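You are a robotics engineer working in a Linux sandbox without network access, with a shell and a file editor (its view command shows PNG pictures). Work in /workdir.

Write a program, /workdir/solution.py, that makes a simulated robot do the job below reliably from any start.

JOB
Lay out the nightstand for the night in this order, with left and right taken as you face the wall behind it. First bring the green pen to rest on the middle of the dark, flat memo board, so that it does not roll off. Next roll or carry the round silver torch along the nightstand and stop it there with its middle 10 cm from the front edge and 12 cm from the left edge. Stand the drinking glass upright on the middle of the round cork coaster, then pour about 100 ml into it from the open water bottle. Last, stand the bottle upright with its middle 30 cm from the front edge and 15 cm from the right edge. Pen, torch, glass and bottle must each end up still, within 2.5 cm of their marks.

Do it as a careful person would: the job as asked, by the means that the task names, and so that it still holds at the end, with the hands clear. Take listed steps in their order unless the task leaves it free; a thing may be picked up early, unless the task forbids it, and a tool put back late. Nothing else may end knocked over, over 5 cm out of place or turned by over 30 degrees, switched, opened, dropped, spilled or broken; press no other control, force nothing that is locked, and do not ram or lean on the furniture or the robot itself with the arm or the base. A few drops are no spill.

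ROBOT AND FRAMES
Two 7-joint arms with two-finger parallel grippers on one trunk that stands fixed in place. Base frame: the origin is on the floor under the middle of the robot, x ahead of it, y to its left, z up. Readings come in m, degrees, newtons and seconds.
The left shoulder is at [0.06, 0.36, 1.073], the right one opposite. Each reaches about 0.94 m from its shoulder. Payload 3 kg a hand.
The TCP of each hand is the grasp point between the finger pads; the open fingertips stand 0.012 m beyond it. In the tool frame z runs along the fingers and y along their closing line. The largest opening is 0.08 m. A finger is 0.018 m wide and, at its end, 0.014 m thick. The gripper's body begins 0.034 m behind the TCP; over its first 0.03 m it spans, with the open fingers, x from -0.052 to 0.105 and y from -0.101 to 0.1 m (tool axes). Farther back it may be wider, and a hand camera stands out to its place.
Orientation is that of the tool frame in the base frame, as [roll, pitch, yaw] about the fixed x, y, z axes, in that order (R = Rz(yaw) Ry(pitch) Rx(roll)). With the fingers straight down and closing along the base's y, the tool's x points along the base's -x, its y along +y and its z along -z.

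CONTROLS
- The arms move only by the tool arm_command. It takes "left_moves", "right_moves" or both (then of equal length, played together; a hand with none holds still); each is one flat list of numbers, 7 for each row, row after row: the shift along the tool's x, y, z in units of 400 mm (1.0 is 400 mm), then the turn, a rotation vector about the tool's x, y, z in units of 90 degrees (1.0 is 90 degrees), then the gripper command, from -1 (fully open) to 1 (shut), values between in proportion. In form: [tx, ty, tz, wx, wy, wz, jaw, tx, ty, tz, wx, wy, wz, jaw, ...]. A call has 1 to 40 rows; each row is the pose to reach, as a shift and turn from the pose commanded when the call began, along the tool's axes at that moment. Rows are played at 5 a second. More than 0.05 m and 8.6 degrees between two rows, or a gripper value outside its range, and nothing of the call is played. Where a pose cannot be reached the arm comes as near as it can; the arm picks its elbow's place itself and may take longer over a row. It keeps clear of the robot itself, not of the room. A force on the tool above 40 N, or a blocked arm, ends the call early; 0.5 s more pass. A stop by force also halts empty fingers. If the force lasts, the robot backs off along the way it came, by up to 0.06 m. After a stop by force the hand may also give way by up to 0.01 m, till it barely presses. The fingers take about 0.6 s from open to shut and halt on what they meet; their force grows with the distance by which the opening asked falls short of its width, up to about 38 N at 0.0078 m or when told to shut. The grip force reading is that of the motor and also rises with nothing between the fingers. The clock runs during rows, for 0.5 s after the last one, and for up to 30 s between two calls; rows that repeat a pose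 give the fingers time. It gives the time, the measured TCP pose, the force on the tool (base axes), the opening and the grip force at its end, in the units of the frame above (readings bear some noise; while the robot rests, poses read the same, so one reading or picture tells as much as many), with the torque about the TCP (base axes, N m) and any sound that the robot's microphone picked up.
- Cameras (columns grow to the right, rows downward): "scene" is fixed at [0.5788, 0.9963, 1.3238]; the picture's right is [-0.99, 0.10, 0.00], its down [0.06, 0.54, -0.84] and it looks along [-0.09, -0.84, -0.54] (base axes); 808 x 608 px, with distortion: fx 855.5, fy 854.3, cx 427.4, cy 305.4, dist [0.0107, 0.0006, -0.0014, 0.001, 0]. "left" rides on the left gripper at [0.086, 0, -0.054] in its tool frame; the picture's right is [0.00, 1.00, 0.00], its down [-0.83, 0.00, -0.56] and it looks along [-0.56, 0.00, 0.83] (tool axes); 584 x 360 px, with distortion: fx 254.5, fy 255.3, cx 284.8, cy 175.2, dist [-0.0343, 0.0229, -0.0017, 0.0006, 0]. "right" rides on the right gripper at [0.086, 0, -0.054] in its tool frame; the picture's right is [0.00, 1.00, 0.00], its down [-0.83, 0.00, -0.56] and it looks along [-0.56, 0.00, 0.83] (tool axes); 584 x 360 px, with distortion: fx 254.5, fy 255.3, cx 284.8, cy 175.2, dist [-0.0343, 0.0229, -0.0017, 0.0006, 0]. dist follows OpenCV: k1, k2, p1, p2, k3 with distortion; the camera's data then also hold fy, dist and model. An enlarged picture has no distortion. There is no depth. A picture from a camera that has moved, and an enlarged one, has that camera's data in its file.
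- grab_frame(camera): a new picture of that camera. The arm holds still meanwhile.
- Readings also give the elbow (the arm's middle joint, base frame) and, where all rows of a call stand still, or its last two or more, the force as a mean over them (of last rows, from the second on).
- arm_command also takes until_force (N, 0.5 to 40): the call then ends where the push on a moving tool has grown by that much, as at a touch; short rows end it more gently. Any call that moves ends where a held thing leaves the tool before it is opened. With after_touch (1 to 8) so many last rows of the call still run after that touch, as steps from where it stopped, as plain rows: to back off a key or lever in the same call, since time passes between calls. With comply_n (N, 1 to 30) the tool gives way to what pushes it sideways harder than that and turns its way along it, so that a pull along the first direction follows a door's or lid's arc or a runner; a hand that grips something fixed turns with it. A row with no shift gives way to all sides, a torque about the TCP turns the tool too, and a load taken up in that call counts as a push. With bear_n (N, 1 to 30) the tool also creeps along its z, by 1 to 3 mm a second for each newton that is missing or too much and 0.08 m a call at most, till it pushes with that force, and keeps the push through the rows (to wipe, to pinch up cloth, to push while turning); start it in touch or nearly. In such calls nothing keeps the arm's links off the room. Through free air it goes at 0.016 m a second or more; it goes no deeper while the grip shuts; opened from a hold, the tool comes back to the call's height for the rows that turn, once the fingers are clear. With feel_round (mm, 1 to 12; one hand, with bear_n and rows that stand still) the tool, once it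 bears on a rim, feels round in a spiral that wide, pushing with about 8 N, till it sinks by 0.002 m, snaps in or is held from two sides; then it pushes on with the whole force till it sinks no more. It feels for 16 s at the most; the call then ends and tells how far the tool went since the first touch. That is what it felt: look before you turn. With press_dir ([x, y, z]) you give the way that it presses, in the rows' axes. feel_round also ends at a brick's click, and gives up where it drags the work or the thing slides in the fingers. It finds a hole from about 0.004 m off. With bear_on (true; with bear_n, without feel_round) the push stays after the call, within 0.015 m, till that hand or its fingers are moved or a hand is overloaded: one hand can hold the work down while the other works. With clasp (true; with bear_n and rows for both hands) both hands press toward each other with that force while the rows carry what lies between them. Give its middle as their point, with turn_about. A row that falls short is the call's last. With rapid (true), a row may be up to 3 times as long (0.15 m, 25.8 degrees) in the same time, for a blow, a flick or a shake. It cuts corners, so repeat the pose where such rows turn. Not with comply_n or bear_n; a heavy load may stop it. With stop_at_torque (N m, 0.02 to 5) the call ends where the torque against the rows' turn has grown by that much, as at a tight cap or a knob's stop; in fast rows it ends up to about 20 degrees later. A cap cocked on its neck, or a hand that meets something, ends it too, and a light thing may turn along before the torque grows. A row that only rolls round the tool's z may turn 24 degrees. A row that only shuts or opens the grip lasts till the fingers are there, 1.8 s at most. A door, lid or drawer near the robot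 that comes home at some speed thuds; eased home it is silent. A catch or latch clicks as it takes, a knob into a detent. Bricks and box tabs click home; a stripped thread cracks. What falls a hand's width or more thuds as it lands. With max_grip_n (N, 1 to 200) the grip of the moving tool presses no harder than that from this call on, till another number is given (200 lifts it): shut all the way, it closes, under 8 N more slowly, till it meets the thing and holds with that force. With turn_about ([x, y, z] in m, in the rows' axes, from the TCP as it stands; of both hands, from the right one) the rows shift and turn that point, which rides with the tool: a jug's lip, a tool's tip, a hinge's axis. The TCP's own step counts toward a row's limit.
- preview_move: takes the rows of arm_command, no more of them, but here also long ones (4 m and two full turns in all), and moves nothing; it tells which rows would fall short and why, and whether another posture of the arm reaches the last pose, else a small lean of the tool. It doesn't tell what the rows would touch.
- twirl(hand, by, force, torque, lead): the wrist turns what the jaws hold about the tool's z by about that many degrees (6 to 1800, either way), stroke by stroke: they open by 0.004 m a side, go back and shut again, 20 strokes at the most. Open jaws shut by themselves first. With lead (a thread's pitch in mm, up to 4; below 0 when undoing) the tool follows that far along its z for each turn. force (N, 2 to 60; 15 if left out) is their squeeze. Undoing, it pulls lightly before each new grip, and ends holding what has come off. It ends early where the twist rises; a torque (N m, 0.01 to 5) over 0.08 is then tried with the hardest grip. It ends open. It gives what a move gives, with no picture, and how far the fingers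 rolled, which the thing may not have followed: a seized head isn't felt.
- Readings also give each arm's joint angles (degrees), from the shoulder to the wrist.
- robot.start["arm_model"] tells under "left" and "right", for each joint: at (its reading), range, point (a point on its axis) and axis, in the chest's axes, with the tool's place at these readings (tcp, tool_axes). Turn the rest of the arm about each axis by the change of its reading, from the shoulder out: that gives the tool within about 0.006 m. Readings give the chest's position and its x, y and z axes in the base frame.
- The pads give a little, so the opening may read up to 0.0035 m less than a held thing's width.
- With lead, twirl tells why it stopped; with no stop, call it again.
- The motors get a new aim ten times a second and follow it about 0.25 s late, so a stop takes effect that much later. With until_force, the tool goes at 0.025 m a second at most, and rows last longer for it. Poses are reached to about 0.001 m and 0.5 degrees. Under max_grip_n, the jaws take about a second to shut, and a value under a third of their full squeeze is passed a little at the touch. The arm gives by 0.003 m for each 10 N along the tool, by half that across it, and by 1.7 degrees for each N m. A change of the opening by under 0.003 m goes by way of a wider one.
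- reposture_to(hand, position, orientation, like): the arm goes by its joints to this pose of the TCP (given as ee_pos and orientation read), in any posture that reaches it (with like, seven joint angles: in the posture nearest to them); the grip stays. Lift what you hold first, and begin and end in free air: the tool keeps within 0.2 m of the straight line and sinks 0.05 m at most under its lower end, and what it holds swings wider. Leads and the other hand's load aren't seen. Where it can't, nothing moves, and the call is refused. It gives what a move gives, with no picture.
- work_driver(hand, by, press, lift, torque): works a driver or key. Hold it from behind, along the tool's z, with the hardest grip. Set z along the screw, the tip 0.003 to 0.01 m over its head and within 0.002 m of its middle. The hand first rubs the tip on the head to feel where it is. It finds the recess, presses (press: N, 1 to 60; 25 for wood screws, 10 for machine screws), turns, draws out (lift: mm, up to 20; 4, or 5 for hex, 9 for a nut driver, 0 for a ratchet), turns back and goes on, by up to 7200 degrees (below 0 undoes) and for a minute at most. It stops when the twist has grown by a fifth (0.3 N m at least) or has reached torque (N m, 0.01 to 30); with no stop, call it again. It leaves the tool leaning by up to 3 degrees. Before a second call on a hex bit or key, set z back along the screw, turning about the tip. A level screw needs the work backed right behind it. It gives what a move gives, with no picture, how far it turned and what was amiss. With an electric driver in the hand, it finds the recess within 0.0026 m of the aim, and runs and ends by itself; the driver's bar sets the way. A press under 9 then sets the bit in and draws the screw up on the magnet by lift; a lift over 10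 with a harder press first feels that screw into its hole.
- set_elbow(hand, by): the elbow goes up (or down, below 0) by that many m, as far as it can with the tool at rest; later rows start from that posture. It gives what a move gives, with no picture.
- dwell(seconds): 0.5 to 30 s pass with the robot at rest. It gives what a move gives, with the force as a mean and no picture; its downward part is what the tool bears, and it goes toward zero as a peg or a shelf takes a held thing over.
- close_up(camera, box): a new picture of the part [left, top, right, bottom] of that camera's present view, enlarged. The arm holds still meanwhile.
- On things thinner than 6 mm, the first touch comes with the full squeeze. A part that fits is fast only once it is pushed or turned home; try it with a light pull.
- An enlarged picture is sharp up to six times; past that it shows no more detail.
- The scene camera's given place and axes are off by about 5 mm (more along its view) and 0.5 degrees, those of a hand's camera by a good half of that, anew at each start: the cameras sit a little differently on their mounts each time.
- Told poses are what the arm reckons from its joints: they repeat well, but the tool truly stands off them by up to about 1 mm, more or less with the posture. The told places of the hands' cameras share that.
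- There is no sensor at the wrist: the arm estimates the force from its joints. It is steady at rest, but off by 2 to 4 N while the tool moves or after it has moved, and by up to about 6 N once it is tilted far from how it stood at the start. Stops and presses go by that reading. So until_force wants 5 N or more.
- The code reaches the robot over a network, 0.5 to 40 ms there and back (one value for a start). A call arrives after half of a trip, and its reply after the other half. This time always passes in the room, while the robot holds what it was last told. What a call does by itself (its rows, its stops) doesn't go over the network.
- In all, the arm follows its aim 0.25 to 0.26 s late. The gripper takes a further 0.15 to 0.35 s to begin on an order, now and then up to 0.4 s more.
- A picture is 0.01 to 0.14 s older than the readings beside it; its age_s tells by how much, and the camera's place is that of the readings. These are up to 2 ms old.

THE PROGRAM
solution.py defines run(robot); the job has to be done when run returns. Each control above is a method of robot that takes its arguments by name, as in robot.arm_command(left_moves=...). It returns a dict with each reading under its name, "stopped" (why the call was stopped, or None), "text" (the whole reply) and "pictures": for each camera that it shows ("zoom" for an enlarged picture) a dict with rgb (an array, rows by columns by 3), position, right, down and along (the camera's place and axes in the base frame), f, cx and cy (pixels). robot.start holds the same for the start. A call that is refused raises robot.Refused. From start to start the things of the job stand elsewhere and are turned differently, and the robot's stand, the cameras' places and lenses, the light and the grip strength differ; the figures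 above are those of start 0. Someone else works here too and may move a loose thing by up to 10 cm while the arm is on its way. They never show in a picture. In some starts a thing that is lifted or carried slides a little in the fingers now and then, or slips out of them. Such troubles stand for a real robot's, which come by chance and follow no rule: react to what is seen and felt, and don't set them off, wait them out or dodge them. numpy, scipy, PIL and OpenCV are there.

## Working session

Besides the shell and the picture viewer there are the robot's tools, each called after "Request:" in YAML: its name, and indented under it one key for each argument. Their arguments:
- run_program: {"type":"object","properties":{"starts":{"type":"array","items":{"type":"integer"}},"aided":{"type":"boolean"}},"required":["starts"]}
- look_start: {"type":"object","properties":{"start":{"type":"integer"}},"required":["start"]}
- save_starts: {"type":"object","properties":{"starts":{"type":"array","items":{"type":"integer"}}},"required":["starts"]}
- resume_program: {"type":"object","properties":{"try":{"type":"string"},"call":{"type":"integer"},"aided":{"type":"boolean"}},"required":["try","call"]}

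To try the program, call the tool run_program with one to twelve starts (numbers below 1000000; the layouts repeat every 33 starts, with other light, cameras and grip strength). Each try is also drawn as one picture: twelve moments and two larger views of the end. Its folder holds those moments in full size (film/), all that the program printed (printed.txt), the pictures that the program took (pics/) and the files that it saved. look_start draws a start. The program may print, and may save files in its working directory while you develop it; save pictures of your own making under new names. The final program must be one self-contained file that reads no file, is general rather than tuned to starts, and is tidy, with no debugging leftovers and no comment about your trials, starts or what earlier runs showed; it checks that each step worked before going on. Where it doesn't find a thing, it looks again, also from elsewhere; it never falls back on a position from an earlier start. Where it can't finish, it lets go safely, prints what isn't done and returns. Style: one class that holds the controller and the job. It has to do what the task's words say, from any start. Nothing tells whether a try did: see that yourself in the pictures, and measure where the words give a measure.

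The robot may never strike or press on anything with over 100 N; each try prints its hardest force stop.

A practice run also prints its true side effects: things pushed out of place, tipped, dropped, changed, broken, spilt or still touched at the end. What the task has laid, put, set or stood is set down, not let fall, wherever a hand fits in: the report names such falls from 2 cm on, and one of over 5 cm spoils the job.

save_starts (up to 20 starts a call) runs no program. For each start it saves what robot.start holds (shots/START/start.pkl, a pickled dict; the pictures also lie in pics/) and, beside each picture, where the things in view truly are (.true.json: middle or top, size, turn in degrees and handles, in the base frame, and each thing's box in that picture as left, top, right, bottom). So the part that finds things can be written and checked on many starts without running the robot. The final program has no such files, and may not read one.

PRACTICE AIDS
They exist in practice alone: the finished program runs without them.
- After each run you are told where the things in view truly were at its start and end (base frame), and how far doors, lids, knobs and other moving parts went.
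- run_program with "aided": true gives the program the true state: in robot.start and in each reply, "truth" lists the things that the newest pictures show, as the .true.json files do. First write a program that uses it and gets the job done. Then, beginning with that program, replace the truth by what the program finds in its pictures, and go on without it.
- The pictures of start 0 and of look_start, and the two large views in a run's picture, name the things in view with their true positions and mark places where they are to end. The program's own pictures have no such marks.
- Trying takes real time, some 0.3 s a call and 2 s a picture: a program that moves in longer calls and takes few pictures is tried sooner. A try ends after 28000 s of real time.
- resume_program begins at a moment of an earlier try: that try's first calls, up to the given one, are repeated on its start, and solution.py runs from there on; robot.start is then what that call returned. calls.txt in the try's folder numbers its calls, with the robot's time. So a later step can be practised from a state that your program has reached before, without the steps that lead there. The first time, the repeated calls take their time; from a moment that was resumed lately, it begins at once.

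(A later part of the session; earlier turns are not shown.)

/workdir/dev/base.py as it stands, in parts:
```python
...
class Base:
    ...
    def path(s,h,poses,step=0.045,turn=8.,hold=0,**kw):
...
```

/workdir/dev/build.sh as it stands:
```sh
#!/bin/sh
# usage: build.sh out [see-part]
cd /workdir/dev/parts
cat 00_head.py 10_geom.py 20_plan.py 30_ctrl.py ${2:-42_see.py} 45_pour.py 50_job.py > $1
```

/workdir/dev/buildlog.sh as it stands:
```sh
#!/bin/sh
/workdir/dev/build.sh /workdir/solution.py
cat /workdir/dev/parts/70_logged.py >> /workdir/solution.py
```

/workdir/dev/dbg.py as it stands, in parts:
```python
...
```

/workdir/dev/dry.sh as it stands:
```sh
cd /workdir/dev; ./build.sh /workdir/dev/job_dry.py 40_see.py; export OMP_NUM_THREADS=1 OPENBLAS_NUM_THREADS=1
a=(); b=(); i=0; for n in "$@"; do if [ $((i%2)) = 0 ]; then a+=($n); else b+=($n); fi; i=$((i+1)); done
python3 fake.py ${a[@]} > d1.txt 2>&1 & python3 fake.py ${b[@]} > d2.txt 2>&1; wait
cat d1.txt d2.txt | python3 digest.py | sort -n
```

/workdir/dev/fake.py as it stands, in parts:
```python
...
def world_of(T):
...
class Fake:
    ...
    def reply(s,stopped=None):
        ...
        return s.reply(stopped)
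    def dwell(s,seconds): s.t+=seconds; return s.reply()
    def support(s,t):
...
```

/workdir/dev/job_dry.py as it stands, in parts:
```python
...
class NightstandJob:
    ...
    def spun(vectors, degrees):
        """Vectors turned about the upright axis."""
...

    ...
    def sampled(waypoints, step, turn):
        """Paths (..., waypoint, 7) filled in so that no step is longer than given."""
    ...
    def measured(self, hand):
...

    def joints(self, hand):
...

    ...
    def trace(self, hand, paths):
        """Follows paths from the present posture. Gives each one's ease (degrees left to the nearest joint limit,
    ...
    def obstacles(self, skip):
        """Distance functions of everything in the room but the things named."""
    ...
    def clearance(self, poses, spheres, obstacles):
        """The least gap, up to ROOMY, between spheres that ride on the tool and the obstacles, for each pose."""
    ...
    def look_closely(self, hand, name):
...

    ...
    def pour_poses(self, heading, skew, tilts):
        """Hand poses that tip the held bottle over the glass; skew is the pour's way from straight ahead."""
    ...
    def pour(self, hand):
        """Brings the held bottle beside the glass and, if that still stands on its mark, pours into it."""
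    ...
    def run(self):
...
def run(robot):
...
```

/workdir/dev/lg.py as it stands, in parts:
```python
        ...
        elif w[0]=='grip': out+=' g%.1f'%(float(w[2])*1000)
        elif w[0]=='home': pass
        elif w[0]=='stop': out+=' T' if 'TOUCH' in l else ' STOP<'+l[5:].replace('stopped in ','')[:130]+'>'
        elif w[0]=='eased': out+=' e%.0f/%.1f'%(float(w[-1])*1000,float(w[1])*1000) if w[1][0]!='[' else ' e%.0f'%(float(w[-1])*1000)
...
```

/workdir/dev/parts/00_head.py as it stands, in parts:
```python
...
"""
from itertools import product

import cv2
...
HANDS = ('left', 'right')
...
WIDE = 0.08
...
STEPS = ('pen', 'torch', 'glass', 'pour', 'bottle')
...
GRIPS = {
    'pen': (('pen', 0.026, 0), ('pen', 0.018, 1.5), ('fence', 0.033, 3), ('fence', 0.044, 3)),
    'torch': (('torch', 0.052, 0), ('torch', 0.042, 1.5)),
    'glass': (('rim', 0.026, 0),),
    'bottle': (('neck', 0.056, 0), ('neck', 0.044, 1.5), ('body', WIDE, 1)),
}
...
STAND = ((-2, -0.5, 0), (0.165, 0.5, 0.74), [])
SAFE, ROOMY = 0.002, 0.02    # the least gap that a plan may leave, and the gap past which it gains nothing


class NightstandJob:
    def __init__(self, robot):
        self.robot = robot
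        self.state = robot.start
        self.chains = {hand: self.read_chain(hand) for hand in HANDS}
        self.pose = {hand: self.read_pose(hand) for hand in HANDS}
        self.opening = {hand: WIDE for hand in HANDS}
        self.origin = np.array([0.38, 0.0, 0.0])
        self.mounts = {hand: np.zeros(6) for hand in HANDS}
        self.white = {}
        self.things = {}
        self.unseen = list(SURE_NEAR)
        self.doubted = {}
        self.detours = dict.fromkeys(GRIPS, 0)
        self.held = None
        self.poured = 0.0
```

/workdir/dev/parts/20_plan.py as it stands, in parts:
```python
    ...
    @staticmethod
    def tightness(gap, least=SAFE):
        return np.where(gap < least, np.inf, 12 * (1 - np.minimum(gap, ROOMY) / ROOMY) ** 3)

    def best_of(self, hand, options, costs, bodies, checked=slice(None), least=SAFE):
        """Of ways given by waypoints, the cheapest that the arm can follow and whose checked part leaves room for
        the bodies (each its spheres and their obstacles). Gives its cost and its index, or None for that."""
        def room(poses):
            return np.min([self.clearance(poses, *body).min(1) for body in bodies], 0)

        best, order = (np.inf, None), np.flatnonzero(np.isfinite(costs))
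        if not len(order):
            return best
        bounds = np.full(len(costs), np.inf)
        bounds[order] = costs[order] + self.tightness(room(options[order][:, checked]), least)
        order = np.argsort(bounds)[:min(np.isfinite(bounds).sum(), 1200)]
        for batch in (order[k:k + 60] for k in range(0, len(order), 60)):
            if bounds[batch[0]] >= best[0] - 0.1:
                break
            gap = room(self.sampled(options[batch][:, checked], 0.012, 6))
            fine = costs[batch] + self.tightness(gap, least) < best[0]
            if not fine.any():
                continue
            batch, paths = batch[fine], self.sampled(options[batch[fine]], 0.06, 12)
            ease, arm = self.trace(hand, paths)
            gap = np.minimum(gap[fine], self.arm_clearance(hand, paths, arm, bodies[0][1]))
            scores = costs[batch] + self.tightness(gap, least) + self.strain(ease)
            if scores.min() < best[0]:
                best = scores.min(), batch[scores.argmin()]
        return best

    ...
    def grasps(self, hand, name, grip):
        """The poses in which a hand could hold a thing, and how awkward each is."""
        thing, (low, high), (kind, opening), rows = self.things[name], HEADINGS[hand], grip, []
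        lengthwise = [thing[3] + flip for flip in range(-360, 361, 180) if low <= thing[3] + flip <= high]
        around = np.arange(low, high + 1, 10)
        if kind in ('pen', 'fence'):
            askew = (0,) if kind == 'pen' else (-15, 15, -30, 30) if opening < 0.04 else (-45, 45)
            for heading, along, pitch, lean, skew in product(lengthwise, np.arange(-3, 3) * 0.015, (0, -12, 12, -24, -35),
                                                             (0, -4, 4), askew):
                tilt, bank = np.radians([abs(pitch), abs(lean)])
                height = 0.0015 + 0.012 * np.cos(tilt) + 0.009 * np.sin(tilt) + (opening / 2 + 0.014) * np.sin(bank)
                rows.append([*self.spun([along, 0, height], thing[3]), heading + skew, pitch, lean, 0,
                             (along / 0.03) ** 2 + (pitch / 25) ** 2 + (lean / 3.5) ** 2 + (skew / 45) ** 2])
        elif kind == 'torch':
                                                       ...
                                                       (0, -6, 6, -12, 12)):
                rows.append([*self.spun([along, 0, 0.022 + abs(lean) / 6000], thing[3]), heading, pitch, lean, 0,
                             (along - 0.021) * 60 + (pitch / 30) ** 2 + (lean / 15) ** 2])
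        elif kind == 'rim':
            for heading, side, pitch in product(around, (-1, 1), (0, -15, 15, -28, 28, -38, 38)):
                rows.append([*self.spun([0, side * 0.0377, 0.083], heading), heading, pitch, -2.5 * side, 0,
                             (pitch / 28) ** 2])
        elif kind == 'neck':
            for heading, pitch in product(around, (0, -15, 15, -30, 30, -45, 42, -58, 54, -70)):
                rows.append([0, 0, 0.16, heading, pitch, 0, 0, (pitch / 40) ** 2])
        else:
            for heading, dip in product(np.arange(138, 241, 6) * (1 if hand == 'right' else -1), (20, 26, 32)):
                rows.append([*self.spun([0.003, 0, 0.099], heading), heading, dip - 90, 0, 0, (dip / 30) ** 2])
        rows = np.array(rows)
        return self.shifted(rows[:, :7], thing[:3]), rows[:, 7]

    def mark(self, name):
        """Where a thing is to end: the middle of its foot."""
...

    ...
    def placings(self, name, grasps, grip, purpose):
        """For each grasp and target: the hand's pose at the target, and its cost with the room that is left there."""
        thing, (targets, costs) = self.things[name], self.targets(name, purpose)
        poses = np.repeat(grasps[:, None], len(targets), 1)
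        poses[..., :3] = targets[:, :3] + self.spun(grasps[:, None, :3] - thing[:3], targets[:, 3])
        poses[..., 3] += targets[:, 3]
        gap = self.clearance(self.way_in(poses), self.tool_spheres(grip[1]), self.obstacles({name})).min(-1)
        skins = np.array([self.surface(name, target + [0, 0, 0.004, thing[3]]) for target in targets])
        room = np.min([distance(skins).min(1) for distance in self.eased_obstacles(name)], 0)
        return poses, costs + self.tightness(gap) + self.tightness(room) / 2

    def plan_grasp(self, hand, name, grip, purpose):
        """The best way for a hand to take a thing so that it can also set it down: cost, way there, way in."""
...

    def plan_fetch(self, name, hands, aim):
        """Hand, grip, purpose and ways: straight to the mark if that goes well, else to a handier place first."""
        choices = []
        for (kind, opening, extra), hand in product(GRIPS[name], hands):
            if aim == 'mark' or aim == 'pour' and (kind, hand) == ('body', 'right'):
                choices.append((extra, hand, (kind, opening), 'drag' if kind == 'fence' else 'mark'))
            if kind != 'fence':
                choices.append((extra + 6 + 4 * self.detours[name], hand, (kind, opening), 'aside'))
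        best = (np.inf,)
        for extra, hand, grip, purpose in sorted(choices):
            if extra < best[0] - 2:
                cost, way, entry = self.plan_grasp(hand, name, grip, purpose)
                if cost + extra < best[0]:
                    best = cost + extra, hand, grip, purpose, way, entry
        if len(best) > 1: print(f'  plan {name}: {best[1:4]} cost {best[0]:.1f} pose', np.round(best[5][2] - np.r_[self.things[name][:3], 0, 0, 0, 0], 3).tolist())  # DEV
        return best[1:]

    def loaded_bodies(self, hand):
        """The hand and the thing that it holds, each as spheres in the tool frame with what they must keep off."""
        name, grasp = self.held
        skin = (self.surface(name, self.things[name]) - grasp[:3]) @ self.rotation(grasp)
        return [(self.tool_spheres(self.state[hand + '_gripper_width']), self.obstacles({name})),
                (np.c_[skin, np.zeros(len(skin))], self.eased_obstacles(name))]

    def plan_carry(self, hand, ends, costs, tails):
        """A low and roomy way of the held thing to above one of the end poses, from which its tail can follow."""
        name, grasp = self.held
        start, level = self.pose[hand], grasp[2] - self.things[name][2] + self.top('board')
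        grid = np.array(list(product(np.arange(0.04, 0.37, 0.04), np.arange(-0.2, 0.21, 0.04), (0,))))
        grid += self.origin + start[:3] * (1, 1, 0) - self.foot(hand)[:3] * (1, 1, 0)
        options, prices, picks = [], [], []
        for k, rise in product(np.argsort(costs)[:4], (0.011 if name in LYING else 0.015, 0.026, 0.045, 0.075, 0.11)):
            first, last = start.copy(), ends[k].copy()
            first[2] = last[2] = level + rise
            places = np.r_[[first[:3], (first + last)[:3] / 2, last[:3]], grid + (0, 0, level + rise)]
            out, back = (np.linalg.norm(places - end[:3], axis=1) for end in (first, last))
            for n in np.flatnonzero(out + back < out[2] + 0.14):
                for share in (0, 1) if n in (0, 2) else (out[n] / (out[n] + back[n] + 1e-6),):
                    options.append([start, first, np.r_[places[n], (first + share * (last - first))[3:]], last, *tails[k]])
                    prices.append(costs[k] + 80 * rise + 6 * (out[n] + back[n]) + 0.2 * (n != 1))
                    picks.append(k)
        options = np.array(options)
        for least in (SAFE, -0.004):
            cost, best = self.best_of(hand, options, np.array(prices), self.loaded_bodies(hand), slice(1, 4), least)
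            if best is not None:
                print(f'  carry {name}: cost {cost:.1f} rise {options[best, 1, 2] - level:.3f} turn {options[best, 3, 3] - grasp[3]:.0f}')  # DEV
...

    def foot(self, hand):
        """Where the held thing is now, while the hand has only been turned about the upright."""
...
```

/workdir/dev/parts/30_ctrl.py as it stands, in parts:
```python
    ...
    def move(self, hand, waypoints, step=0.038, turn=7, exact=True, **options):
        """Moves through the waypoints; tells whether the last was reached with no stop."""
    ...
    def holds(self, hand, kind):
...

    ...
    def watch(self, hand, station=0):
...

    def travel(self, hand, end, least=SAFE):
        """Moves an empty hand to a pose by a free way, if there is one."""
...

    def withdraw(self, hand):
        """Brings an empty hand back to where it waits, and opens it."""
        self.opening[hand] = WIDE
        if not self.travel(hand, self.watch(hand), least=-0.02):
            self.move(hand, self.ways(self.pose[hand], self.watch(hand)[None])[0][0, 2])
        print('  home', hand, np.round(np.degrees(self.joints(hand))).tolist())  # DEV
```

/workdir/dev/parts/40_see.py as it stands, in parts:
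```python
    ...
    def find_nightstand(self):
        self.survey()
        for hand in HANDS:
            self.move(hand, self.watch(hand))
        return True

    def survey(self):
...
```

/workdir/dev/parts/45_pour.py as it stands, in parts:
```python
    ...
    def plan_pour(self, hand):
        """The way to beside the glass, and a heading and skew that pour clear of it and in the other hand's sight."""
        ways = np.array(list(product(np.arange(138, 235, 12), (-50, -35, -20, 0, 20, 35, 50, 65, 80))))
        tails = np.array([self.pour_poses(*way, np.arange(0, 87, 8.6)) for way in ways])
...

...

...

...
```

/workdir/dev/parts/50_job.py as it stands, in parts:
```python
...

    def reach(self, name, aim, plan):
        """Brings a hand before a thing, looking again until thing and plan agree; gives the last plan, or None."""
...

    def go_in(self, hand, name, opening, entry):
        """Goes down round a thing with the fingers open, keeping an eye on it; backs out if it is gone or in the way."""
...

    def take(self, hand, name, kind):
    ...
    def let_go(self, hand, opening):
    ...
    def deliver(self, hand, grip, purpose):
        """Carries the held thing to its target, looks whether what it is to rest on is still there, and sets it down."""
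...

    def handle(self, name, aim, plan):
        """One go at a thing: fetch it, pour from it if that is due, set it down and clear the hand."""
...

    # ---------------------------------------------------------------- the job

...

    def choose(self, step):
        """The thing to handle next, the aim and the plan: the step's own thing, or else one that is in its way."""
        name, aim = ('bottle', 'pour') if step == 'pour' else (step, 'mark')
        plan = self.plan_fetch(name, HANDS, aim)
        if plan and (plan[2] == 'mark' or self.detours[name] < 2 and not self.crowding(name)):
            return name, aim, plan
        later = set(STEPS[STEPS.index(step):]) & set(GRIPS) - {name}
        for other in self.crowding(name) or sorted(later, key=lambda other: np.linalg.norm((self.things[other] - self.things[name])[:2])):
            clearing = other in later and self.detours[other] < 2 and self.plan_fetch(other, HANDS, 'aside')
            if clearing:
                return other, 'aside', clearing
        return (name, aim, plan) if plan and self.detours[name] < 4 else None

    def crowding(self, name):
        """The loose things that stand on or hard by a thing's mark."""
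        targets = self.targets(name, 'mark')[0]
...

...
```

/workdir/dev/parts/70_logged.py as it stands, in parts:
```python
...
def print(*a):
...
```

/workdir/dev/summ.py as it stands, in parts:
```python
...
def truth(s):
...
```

```bash
cd /workdir/dev; python3 - <<'E'
h=open('parts/00_head.py').read()
h=h.replace("from itertools import product\n","from collections import namedtuple\nfrom itertools import product\n")
h=h.replace("SAFE, ROOMY = 0.002, 0.02    # the least gap that a plan may leave, and the gap past which it gains nothing\n",
"""# Gaps that a plan may leave: the least of all, the least without a last resort's price, and more than it ever needs.
GRAZE, SAFE, ROOMY = -0.003, 0.002, 0.02
LAST_RESORT = 25

Plan = namedtuple('Plan', 'cost name hand grip purpose pours way entry')
""")
open('parts/00_head.py','w').write(h)

p=open('parts/20_plan.py').read()
p=p.replace('''    def tightness(gap, least=SAFE):
        return np.where(gap < least, np.inf, 12 * (1 - np.minimum(gap, ROOMY) / ROOMY) ** 3)
''','''    def tightness(gap, least=GRAZE):
        return np.where(gap < least, np.inf, 12 * (1 - np.minimum(gap, ROOMY) / ROOMY) ** 3 + LAST_RESORT * (gap < SAFE))
''')
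p=p.replace("checked=slice(None), least=SAFE):","checked=slice(None), least=GRAZE):")
p=p.replace('''        around = np.arange(low, high + 1, 10)
''','''        around, level = np.arange(low, high + 1, 10), np.arange(138, 241, 6) * (1 if hand == 'right' else -1)
''')
p=p.replace('''            for heading, pitch in product(around, (0, -15, 15, -30, 30, -45, 42, -58, 54, -70)):
                rows.append([0, 0, 0.16, heading, pitch, 0, 0, (pitch / 40) ** 2])
''','''            for heading, pitch in [*product(around, (0, -15, 15, -30, 30, -45, 42)), *product(level, (-58, -70, -78))]:
                rows.append([*self.spun([0.002 * (pitch < -50), 0, 0.16], heading), heading, pitch, 0, 0, (pitch / 40) ** 2])
''')
p=p.replace("product(np.arange(138, 241, 6) * (1 if hand == 'right' else -1), (20, 26, 32))","product(level, (20, 26, 32))")
p=p.replace("self.tightness(gap) + self.tightness(room) / 2","self.tightness(gap) + self.tightness(room, SAFE) / 2")
a=p.index("    def plan_fetch("); b=p.index("    def loaded_bodies(")
p=p[:a]+'''    def plan_fetch(self, name, hands, aim):
        """The best plan for a thing, if any: straight to its mark if that goes well, else to a handier place first."""
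        choices, best = [], None
        for (kind, opening, extra), hand in product(GRIPS[name], hands):
            pours = (aim, kind, hand) == ('pour', 'body', 'right')
            if aim == 'mark' or pours:
                choices.append((extra, hand, (kind, opening), 'drag' if kind == 'fence' else 'mark', pours))
            if kind != 'fence':
                choices.append((extra + 6 + 4 * self.detours[name] * (not pours), hand, (kind, opening), 'aside', pours))
        for extra, hand, grip, purpose, pours in sorted(choices):
            if not best or extra < best.cost - 2:
                cost, way, entry = self.plan_grasp(hand, name, grip, purpose)
                if cost + extra < (best.cost if best else np.inf):
                    best = Plan(cost + extra, name, hand, grip, purpose, pours, way, entry)
        if best: print(f'  plan {name}: {best[2:5]} cost {best[0]:.1f} pose', np.round(best.entry[2] - np.r_[self.things[name][:3], 0, 0, 0, 0], 3).tolist())  # DEV
        return best

'''+p[b:]
a=p.index("        for least in (SAFE, -0.004):"); b=p.index("    def foot(")
p=p[:a]+'''        cost, best = self.best_of(hand, options, np.array(prices), self.loaded_bodies(hand), slice(1, 4))
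        if best is not None: print(f'  carry {name}: cost {cost:.1f} rise {options[best, 1, 2] - level:.3f} turn {options[best, 3, 3] - grasp[3]:.0f}')  # DEV
        return None if best is None else (options[best, :4], picks[best])

'''+p[b:]
open('parts/20_plan.py','w').write(p)

j=open('parts/50_job.py').read()
a=j.index("    def reach("); b=j.index("    def go_in(")
j=j[:a]+'''    def reach(self, plan, aim):
        """Brings a hand before a thing, looking again until thing and plan agree; gives the last plan, or None."""
        for _ in range(4):
            if not (self.move(plan.hand, plan.way) and self.look_closely(plan.hand, plan.name)):
                break
            plan = self.plan_fetch(plan.name, [plan.hand], aim)
            if not plan:
                break
            change = np.abs(plan.entry[0] - self.pose[plan.hand])
            if change[:3].max() < 0.02 and change[3:].max() < 13:
                return plan
        return None

'''+j[b:]
a=j.index("    def handle("); b=j.index("    # ---------------------------------------------------------------- the job")
j=j[:a]+'''    def handle(self, plan, aim):
        """One go at a thing: fetch it, pour from it if that is due, set it down and clear the hand."""
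        name, hand = plan.name, plan.hand
        plan = self.reach(plan, aim)
        if plan and self.go_in(hand, name, plan.grip[1], plan.entry):
            kind, opening = plan.grip
            self.detours[name] += plan.purpose != 'mark'
            if plan.purpose == 'drag':
                places, costs = self.placings(name, plan.entry[2:], plan.grip, plan.purpose)
                self.move(hand, places[0, costs.argmin()], step=0.004, until_force=10)
            elif self.take(hand, name, kind):
                if plan.pours:
                    self.pour(hand)
                if self.holds(hand, kind):
                    self.deliver(hand, plan.grip, plan.purpose)
            self.let_go(hand, opening)
        self.withdraw(hand)

'''+j[b:]
a=j.index("    def choose("); b=j.index("    def crowding(")
j=j[:a]+'''    def choose(self, step):
        """The next plan and its aim: for the step's own thing, or else for one that is in its way."""
        name, aim = ('bottle', 'pour') if step == 'pour' else (step, 'mark')
        plan, crowding = self.plan_fetch(name, HANDS, aim), self.crowding(name)
        if plan and plan.cost < LAST_RESORT and (plan.purpose == 'mark' or self.detours[name] < 2 and not crowding):
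            return plan, aim
        later = [other for other in STEPS[STEPS.index(step):] if other in GRIPS and other != name and self.detours[other] < 2]
        for other in sorted(later, key=lambda other: (other not in crowding, np.linalg.norm((self.things[other] - self.things[name])[:2]))):
            near = min(np.linalg.norm((self.things[other][:3] - place)[:2]) for place in (self.things[name][:3], self.mark(name)))
            clearing = near < 0.18 and self.plan_fetch(other, HANDS, 'aside')
            if clearing and (not plan or clearing.cost < max(plan.cost, LAST_RESORT)):
                return clearing, 'aside'
        return (plan, aim) if plan and self.detours[name] < 4 else None

'''+j[b:]
open('parts/50_job.py','w').write(j)
c=open('parts/30_ctrl.py').read()
open('parts/30_ctrl.py','w').write(c)
E
./dry.sh 24 25 14 28 125 225 403 425 507 525 625 18| cut -c1-330
```

```text
14 | pen L 0.0 h-90 p0 c3 | tor L 0.7 h-90 p0 c2 | gla R 14.5 h35 p28 c10 | bot L neck aside 6.3 h-5 p15 c2 | bot R body 2.1 h144 p-58 c5^26 P[162,50]g10e18v20 c4^26 > [] sim 159 cpu 13
18 | pen L n 9.9 h-90 p0 c6^45 | tor L 0.7 h-90 p0 c2 | gla L 0.0 h25 p0 c2 | bot L neck aside 8.4 h-5 p42 c4 | bot R body 3.7 h186 p-58 c4^26 P[186,65]g10e18v20 c4^26 > [] sim 159 cpu 16
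24 | pen R n 10.7 h90 p0 c5 | tor R 0.7 h90 p0 c3 | gla R 0.0 h-45 p0 c2 | bot L neck aside 6.6 h-15 p30 c2 | bot R body 5.6 h138 p-58 c8^26 P[162,0]g10e12v7 c7^26 > [] sim 166 cpu 25
25 | pen L 0.0 h-90 p0 c3 | tor R 0.7 h90 p0 c3 | gla L 1.0 h-25 p28 c3 | bot R neck aside 16.0 h162 p-78 c8 | bot R body 2.9 h144 p-58 c2 | bot R body 1.4 h138 p-70 c14^26 P[186,80]g03e18v20 c6^26 > [] sim 198 cpu 12
28 | pen L 0.5 h-90 p12 c2 | tor R 0.7 h90 p0 c3 | bot L neck aside 7.0 h-5 p30 c3 | gla R 5.9 h-5 p28 c7 | bot R body 2.2 h144 p-58 c3 P[162,50]g10e25v19 c4^26 > [] sim 164 cpu 9
125 | pen L 0.0 h-90 p0 c3 | tor R 0.7 h90 p0 c3 | gla L 1.0 h-25 p28 c3 | bot R neck aside 16.0 h162 p-78 c8 | bot R body 2.9 h144 p-58 c2 | bot R body 1.4 h138 p-70 c14^26 P[186,80]g03e18v20 c6^26 > [] sim 198 cpu 14
225 glass [305, -70] | pen L 0.0 h-90 p0 c3 | tor R 0.7 h90 p0 c3 | gla L 0.0 h5 p0 c3 | bot R neck aside 16.0 h162 p-78 c8 | bot R body 2.9 h144 p-58 c2 | bot R body 1.4 h138 p-70 c14^26 P[186,80]g03e18v20 c6^26 > [] sim 197 cpu 14
403 coaster [258, -60] | pen L n 5.8 h-90 p0 c4 | tor R 0.7 h90 p0 c3 | gla R 4.1 h-25 p28 c5 | bot L neck aside 6.1 h-25 p15 c10^110 | bot R neck aside 12.9 h-35 p0 c6^26 | bot R body aside 9.3 h174 p-58 c4 P[174,0]g10e17v10 c5^26 | bot R neck aside 20.9 h-35 p0 c6^26 !!Not done: bottle (no safe way was found). > ['bottle'] sim
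425 coaster [90, 9] | pen L 0.0 h-90 p0 c3 | tor R 0.7 h90 p0 c3 | gla L 1.0 h-25 p28 c3 | bot R neck aside 16.0 h162 p-78 c8 | bot R body 2.9 h144 p-58 c8^26 P[174,65]g10e8v20 c5^26 > [] sim 171 cpu 9
507 board [208, -173] | pen L 1.6 h-90 p0 c4 | tor R 1.0 h90 p0 c3 | gla R 6.9 h25 p38 c4 | bot R neck aside 8.7 h5 p30 c4 | bot R neck aside 12.4 h-25 p0 c6^26 | bot R body aside 10.1 h162 p-70 c3 P[174,35]g10e29v20 c4 | bot R neck aside 20.1 h-15 p0 c6^26 !!Not done: bottle (no safe way was found). > ['bottle'] sim 201 cpu 23
525 board [209, -139] | pen L 0.0 h-90 p0 c3 | tor R 0.7 h90 p0 c3 | gla L 1.0 h-25 p28 c3 | bot R neck aside 18.1 h162 p-78 c10 | bot R body 1.5 h144 p-70 c12^26 P[198,65]g09e7v20 c6^26 > [] sim 169 cpu 9
625 pen [13, 195] | pen L 0.0 h-90 p0 c4 | tor R 0.7 h90 p0 c3 | gla L 1.0 h-25 p28 c3 | bot R neck aside 16.0 h162 p-78 c8 | bot R body 2.9 h144 p-58 c2 | bot R body 1.4 h138 p-70 c14^26 P[186,80]g03e18v20 c6^26 > [] sim 200 cpu 14
```

```bash
cd /workdir/dev; cat > dbg2.py <<'E'
from dbg import *
from itertools import product
n=int(sys.argv[1])
f=Fake(n); j=J.NightstandJob(f); j.water=lambda *a:None
def pour(hand):
    print('grasp',j.pose[hand].round(2),np.degrees(j.joints(hand)).round(),j.things['glass']-np.r_[j.origin,0])
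    H=np.arange(126,247,12);S=(-80,-65,-50,-35,-20,0,20,35,50,65,80,95)
    ways=np.array(list(product(H,S)));tails=np.array([j.pour_poses(*w,np.arange(0,87,8.6)) for w in ways]);B=j.loaded_bodies(hand);ob=j.obstacles({'bottle'})
    G=np.array([np.min([j.clearance(tails,s,[o]).min(1) for s,_ in B],0) for o in ob])
    paths=j.sampled(np.insert(tails,0,j.pose[hand],1),0.06,9);ease,arm=j.trace(hand,paths)
    A=np.array([(g(arm[...,:3])-arm[...,3]).min((1,2)) for g in ob])
    print('   ',' '.join('%12d'%s for s in S))
    for a,h in enumerate(H): print(h,' '.join('%12s'%('%d/%d e%d%s'%(G[:,k].min()*1000,G[:,k].argmin(),ease[k],' a%d'%A[:,k].argmin() if A[:,k].min()<0.002 else '')) for k in range(a*len(S),(a+1)*len(S))))
    print(list(set(j.things)-{'bottle'}))
    sys.exit()
j.pour=pour; j.run()
E
python3 dbg2.py 25 | tail -14
```

```text
grasp [ 6.30e-01 -1.20e-01  6.50e-01  1.44e+02 -5.80e+01  0.00e+00  0.00e+00] [-94. -89. 127. 107.  -8.  11. -65.] [ 5.39999995e-02 -1.35999999e-02  5.56000000e-01  1.50000000e+01]
             -80          -65          -50          -35          -20            0           20           35           50           65           80           95
126 -7/15 e-16 a12 -14/15 e-6 a12 -15/15 e-3 a12   -1/15 e-11 9/17 e-43 a12 9/17 e-38 a12 10/17 e-12 a12 9/17 e-4 a12 10/17 e0 a12  9/17 e3 a12 -3/17 e8 a12 -24/17 e11 a12
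138 -13/15 e-21 a12 -15/15 e-4 a12 -5/15 e-16 a12 9/17 e-13 a12 9/17 e-44 a12 9/17 e-40 a12 4/12 e-14 a12 1/12 e-5 a12  1/12 e0 a12  5/12 e5 a12 -3/17 e10 a12 -24/17 e11 a12
150 -14/15 e-26 a12 -8/15 e-7 a12 9/17 e-25 a12 9/17 e-14 a12 4/12 e-46 a12 1/12 e-43 a12 1/12 e-18 a12 1/12 e-7 a12  1/12 e0 a12  1/12 e7 a12 -3/17 e11 a12 -24/17 e11 a12
162 -10/15 e-27 a12 7/15 e-24 a12 9/17 e-33 a12 1/12 e-16 a12 1/12 e-52 a12 1/12 e-47 a12 0/12 e-21 a12 1/12 e-8 a12  1/12 e1 a12  1/12 e9 a12 -3/17 e10 a12 -24/17 e10 a12
174 -3/17 e-18 a12 6/12 e-37 a12 1/12 e-39 a12 1/12 e-20 a12 1/12 e-60 a12 -5/12 e-50 a12 -3/12 e-25 a12 1/12 e-10 a12  1/12 e1 a12  1/12 e9 a12 -3/17 e7 a12 -24/17 e5 a12
186 -3/17 e-31 a12 1/12 e-48 a12 1/12 e-46 a12 1/12 e-31 a12 -3/12 e-18 a12 -5/12 e-53 a12 1/12 e-29 a12 1/12 e-12 a12  1/12 e0 a12 6/12 e-1 a12 -3/17 e-3 a12 -24/17 e-4 a12
198 -3/17 e-46 a12 1/12 e-57 a12 1/12 e-55 a12 1/12 e-46 a12 0/12 e-40 a12 1/12 e-44 a12 1/12 e-33 a12 1/12 e-30 a12 10/17 e-11 a12 9/17 e-13 a12   -3/17 e-14 -24/17 e-14 a12
210 -3/17 e-58 a12 1/12 e-65 a12 1/12 e-65 a12 1/12 e-62 a12 1/12 e-59 a12 1/12 e-57 a12 4/12 e-51 a12 9/17 e-40 a12 10/17 e-26 a12 9/17 e-27 a12 -3/17 e-27 a12 -24/17 e-26 a12
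222 -3/17 e-67 a12 5/12 e-73 a12 1/12 e-75 a12 1/12 e-76 a12 4/12 e-74 a12 9/17 e-70 a12 10/17 e-59 a12 9/17 e-46 a12 10/17 e-38 a12    9/17 e-30   -3/17 e-38 -24/17 e-42 a12
234 -3/17 e-75 a12 9/17 e-80 a12 9/17 e-84 a12 9/17 e-85 a12 9/17 e-84 a12 9/17 e-78 a12 10/17 e-65 a12 9/17 e-50 a12 10/17 e-48 a12 9/17 e-48 a12 -3/17 e-46 a12 -24/17 e-55 a12
246 -3/17 e-81 a12 9/17 e-86 a12 9/17 e-89 a12 9/17 e-90 a12 9/17 e-88 a12 9/17 e-80 a12 10/17 e-66 a12 9/17 e-57 a12 10/17 e-56 a12 9/17 e-55 a12 -3/17 e-53 a12 -24/17 e-61 a12
['pen', 'torch', 'coaster', 'glass', 'board']
```

```bash
cd /workdir/dev; cat > dbg2.py <<'E'
from dbg import *
from itertools import product
n=int(sys.argv[1])
f=Fake(n); j=J.NightstandJob(f); j.water=lambda *a:None
def pour(hand):
    print('grasp',j.pose[hand].round(2),np.degrees(j.joints(hand)).round(),j.things['glass']-np.r_[j.origin,0])
    H=np.arange(138,223,12);S=(35,50,58,65,72,80,88); g0=j.held[1].copy()
    for pitch in(-76,-70,-64,-58,-50):
      g=g0.copy(); g[4]=pitch; j.held=('bottle',g)
      ways=np.array(list(product(H,S)));tails=np.array([j.pour_poses(*w,np.arange(0,87,8.6)) for w in ways]);B=j.loaded_bodies(hand);ob=j.obstacles({'bottle'})
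      G=np.array([np.min([j.clearance(tails,s,[o]).min(1) for s,_ in B],0) for o in ob])
      paths=j.sampled(np.insert(tails,0,j.pose[hand],1),0.06,9);ease,arm=j.trace(hand,paths)
      A=np.array([(g(arm[...,:3])-arm[...,3]).min((1,2)) for g in ob])
      print(pitch,' '.join('%14d'%s for s in S))
      for a,h in enumerate(H): print(h,' '.join('%14s'%('%d/%d e%d a%d'%(G[:,k].min()*1000,G[:,k].argmin(),ease[k],min(A[:,k].min()*1000,20)) if ease[k]>0 else '') for k in range(a*len(S),(a+1)*len(S))))
    print(list(set(j.things)-{'bottle'}))
    sys.exit()
j.pour=pour; j.run()
E
python3 dbg2.py 25 | sed -n '/^grasp/,$p' | awk 'NF>1'; python3 - <<'E'
import sys; sys.path.insert(0,'/workdir/dev')
from fake import *
print([(n,np.round((lambda w:w[1]['coaster'][:2]-w[0][:2])(world_of(truth(n)))*1000).astype(int).tolist(),round(world_of(truth(n))[0][0],2)) for n in range(33) if abs((lambda w:w[1]['coaster'][0]-w[0][0])(world_of(truth(n)))-0.2)>0.002 or world_of(truth(n))[0][0]<0.36])
E
```

```text
grasp [ 6.30e-01 -1.20e-01  6.50e-01  1.44e+02 -5.80e+01  0.00e+00  0.00e+00] [-94. -89. 127. 107.  -8.  11. -65.] [ 5.39999995e-02 -1.35999999e-02  5.56000000e-01  1.50000000e+01]
-76             35             50             58             65             72             80             88
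138 -21/12 e3 a-72 -21/12 e8 a-71 -18/12 e10 a-70 -15/12 e10 a-70 -10/12 e10 a-70 -3/12 e10 a-70 -4/16 e10 a-65
150 -48/12 e1 a-71 -43/12 e8 a-70 -39/12 e9 a-69 -33/12 e9 a-69 -27/12 e9 a-69 -18/12 e8 a-65  -9/12 e8 a-56
162 -63/12 e0 a-68 -55/12 e6 a-67 -48/12 e5 a-67 -41/12 e5 a-63 -33/12 e4 a-55 -23/12 e3 a-45 -12/12 e2 a-39
-70             35             50             58             65             72             80             88
138 -16/12 e0 a-54 -15/12 e5 a-53 -13/12 e8 a-53 -10/12 e10 a-52 -5/12 e10 a-52  1/12 e10 a-52 -7/16 e10 a-53
150                -38/12 e6 a-53 -33/12 e9 a-52 -27/12 e10 a-52 -21/12 e10 a-52 -12/12 e10 a-53 -7/16 e10 a-52
162                -41/12 e6 a-52 -41/12 e8 a-51 -34/12 e8 a-51 -26/12 e7 a-50 -16/12 e7 a-41  -7/16 e6 a-36
174                -41/12 e2 a-45 -38/12 e1 a-36 -29/12 e0 a-29                                             
-64             35             50             58             65             72             80             88
138                 -9/12 e3 a-38  -6/12 e5 a-38  -3/12 e8 a-38  1/12 e10 a-38  0/16 e11 a-36 -9/16 e11 a-36
150                -19/12 e3 a-40 -19/12 e7 a-40 -19/12 e9 a-40 -13/12 e10 a-37 -4/12 e10 a-37 -9/16 e10 a-38
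162                -19/12 e4 a-40 -19/12 e8 a-37 -19/12 e10 a-37 -17/12 e10 a-38 -7/12 e10 a-35 -9/16 e10 a-31
174                -19/12 e4 a-37 -19/12 e5 a-32 -19/12 e4 a-23 -11/12 e3 a-19   0/12 e2 a-23  -9/16 e1 a-22
-58             35             50             58             65             72             80             88
138                  1/12 e0 a-24   1/12 e3 a-24   5/12 e5 a-24   5/16 e8 a-25 -3/16 e10 a-25 -13/16 e11 a-25
150                  1/12 e0 a-26   1/12 e4 a-26   1/12 e7 a-27  1/12 e10 a-27 -3/16 e11 a-24 -13/16 e11 a-23
162                  1/12 e1 a-28   1/12 e5 a-28   1/12 e9 a-24  1/12 e10 a-24 -3/16 e10 a-25 -13/16 e10 a-23
174                  1/12 e1 a-25   1/12 e7 a-26   1/12 e9 a-18   1/12 e8 a-11  -3/16 e7 a-18 -13/16 e6 a-19
186                    1/12 e0 a0                                                                           
-50             35             50             58             65             72             80             88
138                                                 7/16 e2 a-7    0/16 e4 a-7   -8/16 e7 a-8 -18/16 e10 a-8
150                                 8/16 e0 a-10   7/16 e3 a-10   0/16 e6 a-11 -8/16 e10 a-11 -18/16 e12 a-8
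162                                 8/16 e1 a-13   7/16 e5 a-13    0/16 e9 a-8  -8/16 e11 a-8 -18/16 e11 a-9
174                                 8/16 e2 a-10   7/16 e7 a-11   0/16 e11 a-2  -8/16 e11 a-6 -18/16 e10 a-11
['pen', 'board', 'glass', 'coaster', 'torch']
[(0, [225, -1], np.float64(0.39)), (1, [205, 1], np.float64(0.39)), (2, [176, -32], np.float64(0.44)), (4, [233, -12], np.float64(0.44)), (14, [142, -12], np.float64(0.44)), (18, [259, -7], np.float64(0.44)), (20, [200, -15], np.float64(0.34)), (25, [54, -14], np.float64(0.39)), (26, [211, -16], np.float64(0.39)), (28, [200, -15], np.float64(0.34))]
```

```bash
cd /workdir/dev; python3 fake.py 25 24 | grep "home right\|plan bottle\|pour plan" | cut -c1-140; grep -h "home right" ../runs/010_start111/log.txt ../runs/010_start110/log.txt
```

```text
  home right [-39.0, -19.0, 47.0, 143.0, 40.0, 58.0, -28.0]
  plan bottle: ('right', ('neck', 0.056), 'aside') cost 17.9 pose [-0.002, 0.001, 0.16, 162.0, -78.0, 0.0, 0.0]
  plan bottle: ('right', ('neck', 0.056), 'aside') cost 16.0 pose [-0.002, 0.001, 0.16, 162.0, -78.0, 0.0, 0.0]
  home right [-54.0, -26.0, 60.0, 142.0, 48.0, 64.0, -34.0]
  plan bottle: ('right', ('body', 0.08), 'mark') cost 4.7 pose [-0.002, 0.002, 0.099, 138.0, -58.0, 0.0, 0.0]
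  plan bottle: ('right', ('body', 0.08), 'mark') cost 2.9 pose [-0.002, 0.002, 0.099, 144.0, -58.0, 0.0, 0.0]
  home right [-50.0, -23.0, 57.0, 143.0, 46.0, 62.0, -32.0]
  plan bottle: ('right', ('body', 0.08), 'mark') cost 3.3 pose [-0.002, 0.002, 0.099, 138.0, -70.0, 0.0, 0.0]
  plan bottle: ('right', ('body', 0.08), 'mark') cost 1.4 pose [-0.002, 0.002, 0.099, 138.0, -70.0, 0.0, 0.0]
  pour plan [186, 80] gap 0.003 ease 18 v20
  home right [-49.0, -23.0, 56.0, 143.0, 45.0, 62.0, -32.0]
  home right [47.0, -8.0, -45.0, 137.0, 18.0, 53.0, -19.0]
  home right [69.0, -14.0, -66.0, 137.0, 10.0, 51.0, -12.0]
  home right [112.0, 14.0, -112.0, 135.0, 38.0, 61.0, -33.0]
  plan bottle: ('left', ('neck', 0.056), 'aside') cost 8.0 pose [0.0, 0.0, 0.16, -15.0, 30.0, 0.0, 0.0]
  plan bottle: ('left', ('neck', 0.056), 'aside') cost 6.6 pose [0.0, 0.0, 0.16, -15.0, 30.0, 0.0, 0.0]
  plan bottle: ('right', ('neck', 0.056), 'aside') cost 12.6 pose [0.0, 0.0, 0.16, -25.0, 0.0, 0.0, 0.0]
  plan bottle: ('right', ('body', 0.08), 'mark') cost 8.3 pose [-0.002, 0.002, 0.099, 138.0, -58.0, 0.0, 0.0]
  plan bottle: ('right', ('body', 0.08), 'mark') cost 5.6 pose [-0.002, 0.002, 0.099, 138.0, -58.0, 0.0, 0.0]
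  pour plan [162, 0] gap 0.010 ease 12 v7
  home right [65.0, -12.0, -62.0, 137.0, 12.0, 52.0, -14.0]
  home right [4.0, -6.0, -2.0, 137.0, 24.0, 54.0, -23.0]
  home right [0.0, -6.0, 2.0, 137.0, 25.0, 55.0, -24.0]
  home right [-3.0, -6.0, 5.0, 137.0, 25.0, 55.0, -24.0]
  home right [-3.0, -6.0, 5.0, 137.0, 25.0, 55.0, -24.0]
  home right [14.0, -6.0, -12.0, 137.0, 24.0, 54.0, -22.0]
  home right [16.0, -6.0, -14.0, 137.0, 23.0, 54.0, -22.0]
  home right [-16.0, -5.0, 24.0, 136.0, 28.0, 53.0, -20.0]
  home right [-13.0, -5.0, 21.0, 136.0, 28.0, 53.0, -20.0]
  home right [4.0, -5.0, 4.0, 136.0, 26.0, 53.0, -18.0]
```

```bash
cd /workdir/dev; python3 - <<'E'
c=open('parts/30_ctrl.py').read()
a=c.index("    def withdraw(")
c=c[:a]+'''    def withdraw(self, hand):
        """Brings an empty hand back to where it waits, open, with its arm in the posture that it had there first."""
        self.opening[hand] = WIDE
        if not (self.travel(hand, self.watch(hand), least=-0.02)
                or self.move(hand, self.ways(self.pose[hand], self.watch(hand)[None])[0][0, 2])):
            return
        print('  home', hand, np.round(np.degrees(self.joints(hand))).tolist())  # DEV
        if np.abs(np.degrees(self.joints(hand)) - self.postures[hand]).max() > 15:
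            with suppress(self.robot.Refused):
                self.state = self.robot.reposture_to(hand=hand, position=self.state[hand + '_ee_pos'],
                                                     orientation=self.state[hand + '_orientation'], like=self.postures[hand])
                print('  reposture', hand, np.round(np.degrees(self.joints(hand))).tolist(), np.round(self.measured(hand)[0] - self.pose[hand][:3], 4), self.state['stopped'])  # DEV

'''
open('parts/30_ctrl.py','w').write(c)
h=open('parts/00_head.py').read()
h=h.replace("from itertools import product\n","from contextlib import suppress\nfrom itertools import product\n")
h=h.replace("        self.origin = np.array([0.38, 0.0, 0.0])\n","        self.postures = {}\n        self.origin = np.array([0.38, 0.0, 0.0])\n")
open('parts/00_head.py','w').write(h)
for n in ('42_see.py','40_see.py'):
    s=open('parts/'+n).read()
    s=s.replace('''            for hand in HANDS:
                self.move(hand, self.watch(hand))
''','''            for hand in HANDS:
                self.move(hand, self.watch(hand))
                self.postures[hand] = list(self.state[hand + '_joint angles'])
''').replace('''            self.move(hand, self.watch(hand))
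        return True''','''            self.move(hand, self.watch(hand))
            self.postures[hand] = list(self.state[hand + '_joint angles'])
        return True''')
    open('parts/'+n,'w').write(s)
f=open('fake.py').read()
f=f.replace("    def dwell(","""    def reposture_to(s,hand,position,orientation,like):
        s.q[hand]=np.radians(like)[None]; s.t+=3
        return s.reply()
    def dwell(""")
open('fake.py','w').write(f)
p=open('parts/45_pour.py').read()
p=p.replace("product(np.arange(138, 235, 12), (-50, -35, -20, 0, 20, 35, 50, 65, 80))","product(np.arange(138, 235, 12), (-50, -35, -20, 0, 20, 35, 50, 58, 65, 72, 80))")
open('parts/45_pour.py','w').write(p)
E
./dry.sh $(seq 0 32) > all.txt;  sed 's/| pen.*| gla/| gla/' all.txt | cut -c1-230
```

```text
 0 | gla L 0.4 h-85 p15 c2 | bot R body 6.2 h186 p-64 c6 P[174,50]g10e18v20 c5^26 > [] sim 140 cpu 9
 1 | gla L 0.0 h25 p0 c2 | bot R body 3.4 h174 p-64 c6 P[174,50]g10e27v20 c4^26 > [] sim 134 cpu 7
 2 | gla L 0.4 h15 p15 c2 | bot R body 2.8 h174 p-58 c6^26 P[174,50]g10e23v20 c4^26 > [] sim 146 cpu 11
 3 | gla R 4.1 h-25 p28 c6 | bot R body 5.4 h168 p-58 c6^26 P[174,58]g10e20v20 c4^26 > [] sim 143 cpu 11
 4 | gla L 0.0 h45 p0 c2 | bot R neck aside 6.6 h5 p30 c2 | bot R body 3.4 h186 p-58 c5^26 P[186,65]g09e17v20 c4^26 > [] sim 159 cpu 12
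 5 | gla L 0.3 h-95 p15 c2 | bot R neck aside 6.6 h-5 p30 c2 | bot R body 3.3 h138 p-58 c5^26 P[174,58]g10e21v20 c4 > [] sim 162 cpu 12
 6 | gla R 0.1 h-35 p0 c2 | bot R body 5.3 h168 p-58 c7^26 P[162,50]g10e18v19 c4^26 > [] sim 140 cpu 8
 7 | gla R 6.9 h25 p38 c4 | bot R body 4.2 h180 p-58 c6^26 P[174,50]g10e24v20 c4^26 > [] sim 142 cpu 8
 8 | gla R 7.6 h-35 p28 c8 | bot R body 2.3 h150 p-58 c6^26 P[162,58]g10e21v20 c4^26 > [] sim 139 cpu 8
 9 | gla L 0.3 h45 p0 c2 | bot L neck aside 6.6 h-15 p30 c2 | bot R body 3.4 h144 p-58 c5^26 P[186,35]g09e19v20 c4^26 > [] sim 167 cpu 16
10 | gla R 0.0 h-55 p0 c2 | bot R body 2.3 h162 p-58 c6^26 P[162,58]g10e25v20 c4^26 > [] sim 145 cpu 9
11 | gla R 0.3 h35 p15 c2 | bot L neck aside 7.2 h-5 p30 c3 | bot R body 5.9 h144 p-58 c4 P[174,50]g10e25v20 c3 > [] sim 163 cpu 14
12 | gla R 0.0 h-55 p0 c2 | bot R body 2.6 h174 p-58 c6^26 P[174,50]g10e20v20 c4^26 > [] sim 140 cpu 11
13 | gla R 0.3 h45 p15 c2 | bot L neck aside 7.1 h-5 p42 c2 | bot R body 3.3 h138 p-58 c5^26 P[162,50]g10e19v19 c4^26 > [] sim 171 cpu 12
14 | gla R 14.5 h35 p28 c10 | bot L neck aside 6.3 h-5 p15 c2 | bot R body 2.1 h144 p-58 c5^26 P[162,50]g10e18v20 c4^26 > [] sim 162 cpu 12
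15 | gla R 0.0 h-45 p0 c2 | bot R body 2.3 h162 p-58 c6^26 P[174,58]g10e23v20 c3 > [] sim 128 cpu 10
16 | gla L 0.3 h15 p15 c2 | bot L neck aside 6.5 h-5 p15 c3 | bot R body 3.4 h144 p-58 c5^26 P[174,50]g10e28v20 c4^26 > [] sim 166 cpu 9
17 | gla L 0.0 h65 p0 c2 | bot L neck aside 6.0 h-25 p0 c2 | bot R body 3.3 h138 p-58 c4 P[162,50]g10e16v19 c4 > [] sim 154 cpu 8
18 | gla L 0.0 h25 p0 c2 | bot L neck aside 8.4 h-5 p42 c4 | bot R body 3.7 h186 p-58 c4^26 P[186,65]g10e18v20 c4^26 > [] sim 162 cpu 18
19 | gla L 0.0 h-55 p0 c3^26 | bot L neck aside 6.1 h-25 p0 c2 | bot R body 3.3 h138 p-58 c5^26 P[162,58]g10e20v20 c4^26 > [] sim 164 cpu 9
20 | gla R 1.0 h-35 p28 c3 | bot R body 4.7 h168 p-58 c7^26 P[162,50]g10e30v19 c4^26 > [] sim 152 cpu 6
21 | gla L 0.1 h45 p0 c2 | bot L neck aside 6.6 h-15 p30 c2 | bot R body 3.3 h138 p-58 c5^26 P[174,50]g10e16v20 c4^26 > [] sim 157 cpu 27
22 | gla R 0.3 h-55 p15 c3 | bot L neck aside 6.1 h-35 p15 c2 | bot R body 3.4 h144 p-58 c5^26 P[174,50]g10e26v20 c4 > [] sim 161 cpu 16
23 | gla R 0.0 h-35 p0 c2 | bot R body 4.7 h168 p-58 c7^26 P[162,50]g10e24v19 c4^26 > [] sim 148 cpu 15
24 | gla R 0.0 h-45 p0 c2 | bot R body 3.8 h162 p-58 c10^26 P[150,58]g10e12v4 c6^26 > [] sim 143 cpu 16
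25 | gla R 1.1 h-35 p28 c3 | bot R neck aside 16.0 h162 p-78 c8 | bot R body 1.4 h174 p-70 c6^26 P[198,65]g09e14v20 c4^26 > [] sim 179 cpu 9
26 | gla L 0.3 h-75 p15 c2 | bot R body 3.1 h156 p-58 c6^26 P[162,65]g10e22v20 c4^26 > [] sim 157 cpu 13
27 | gla R 1.4 h25 p28 c3 | bot L neck aside 7.1 h-5 p30 c3 | bot R body 3.4 h144 p-58 c5^26 P[162,50]g10e18v19 c4^26 > [] sim 164 cpu 11
28 | gla L 3.3 h-5 p28 c4 | bot R body 2.2 h144 p-58 c3 P[162,50]g10e30v19 c4^26 > [] sim 171 cpu 9
29 | gla R 0.3 h-35 p15 c2 | bot R body 4.7 h168 p-58 c7^26 P[162,50]g10e30v19 c4^26 > [] sim 143 cpu 9
30 | gla R 0.0 h-55 p0 c2 | bot R body 6.0 h144 p-58 c6^26 P[162,50]g10e22v19 c4^26 > [] sim 140 cpu 12
31 | gla L 0.0 h25 p0 c2 | bot R body 2.2 h162 p-58 c6^26 P[162,65]g10e23v20 c4^26 > [] sim 162 cpu 12
32 | gla L 0.3 h75 p-15 c2 | bot R body 6.2 h156 p-58 c6^26 P[162,65]g10e27v20 c4^26 > [] sim 151 cpu 18
```

```bash
cd /workdir/dev; ./buildlog.sh; python3 - <<'E'
l=open('lg.py').read()
l=l.replace("elif w[0]=='home': pass","elif w[0]=='home': pass\n        elif w[0]=='reposture': out+=' RP' if l.endswith('None') and not full else ' {'+l+'}'")
open('lg.py','w').write(l)
E
```

```text
(no output)
```

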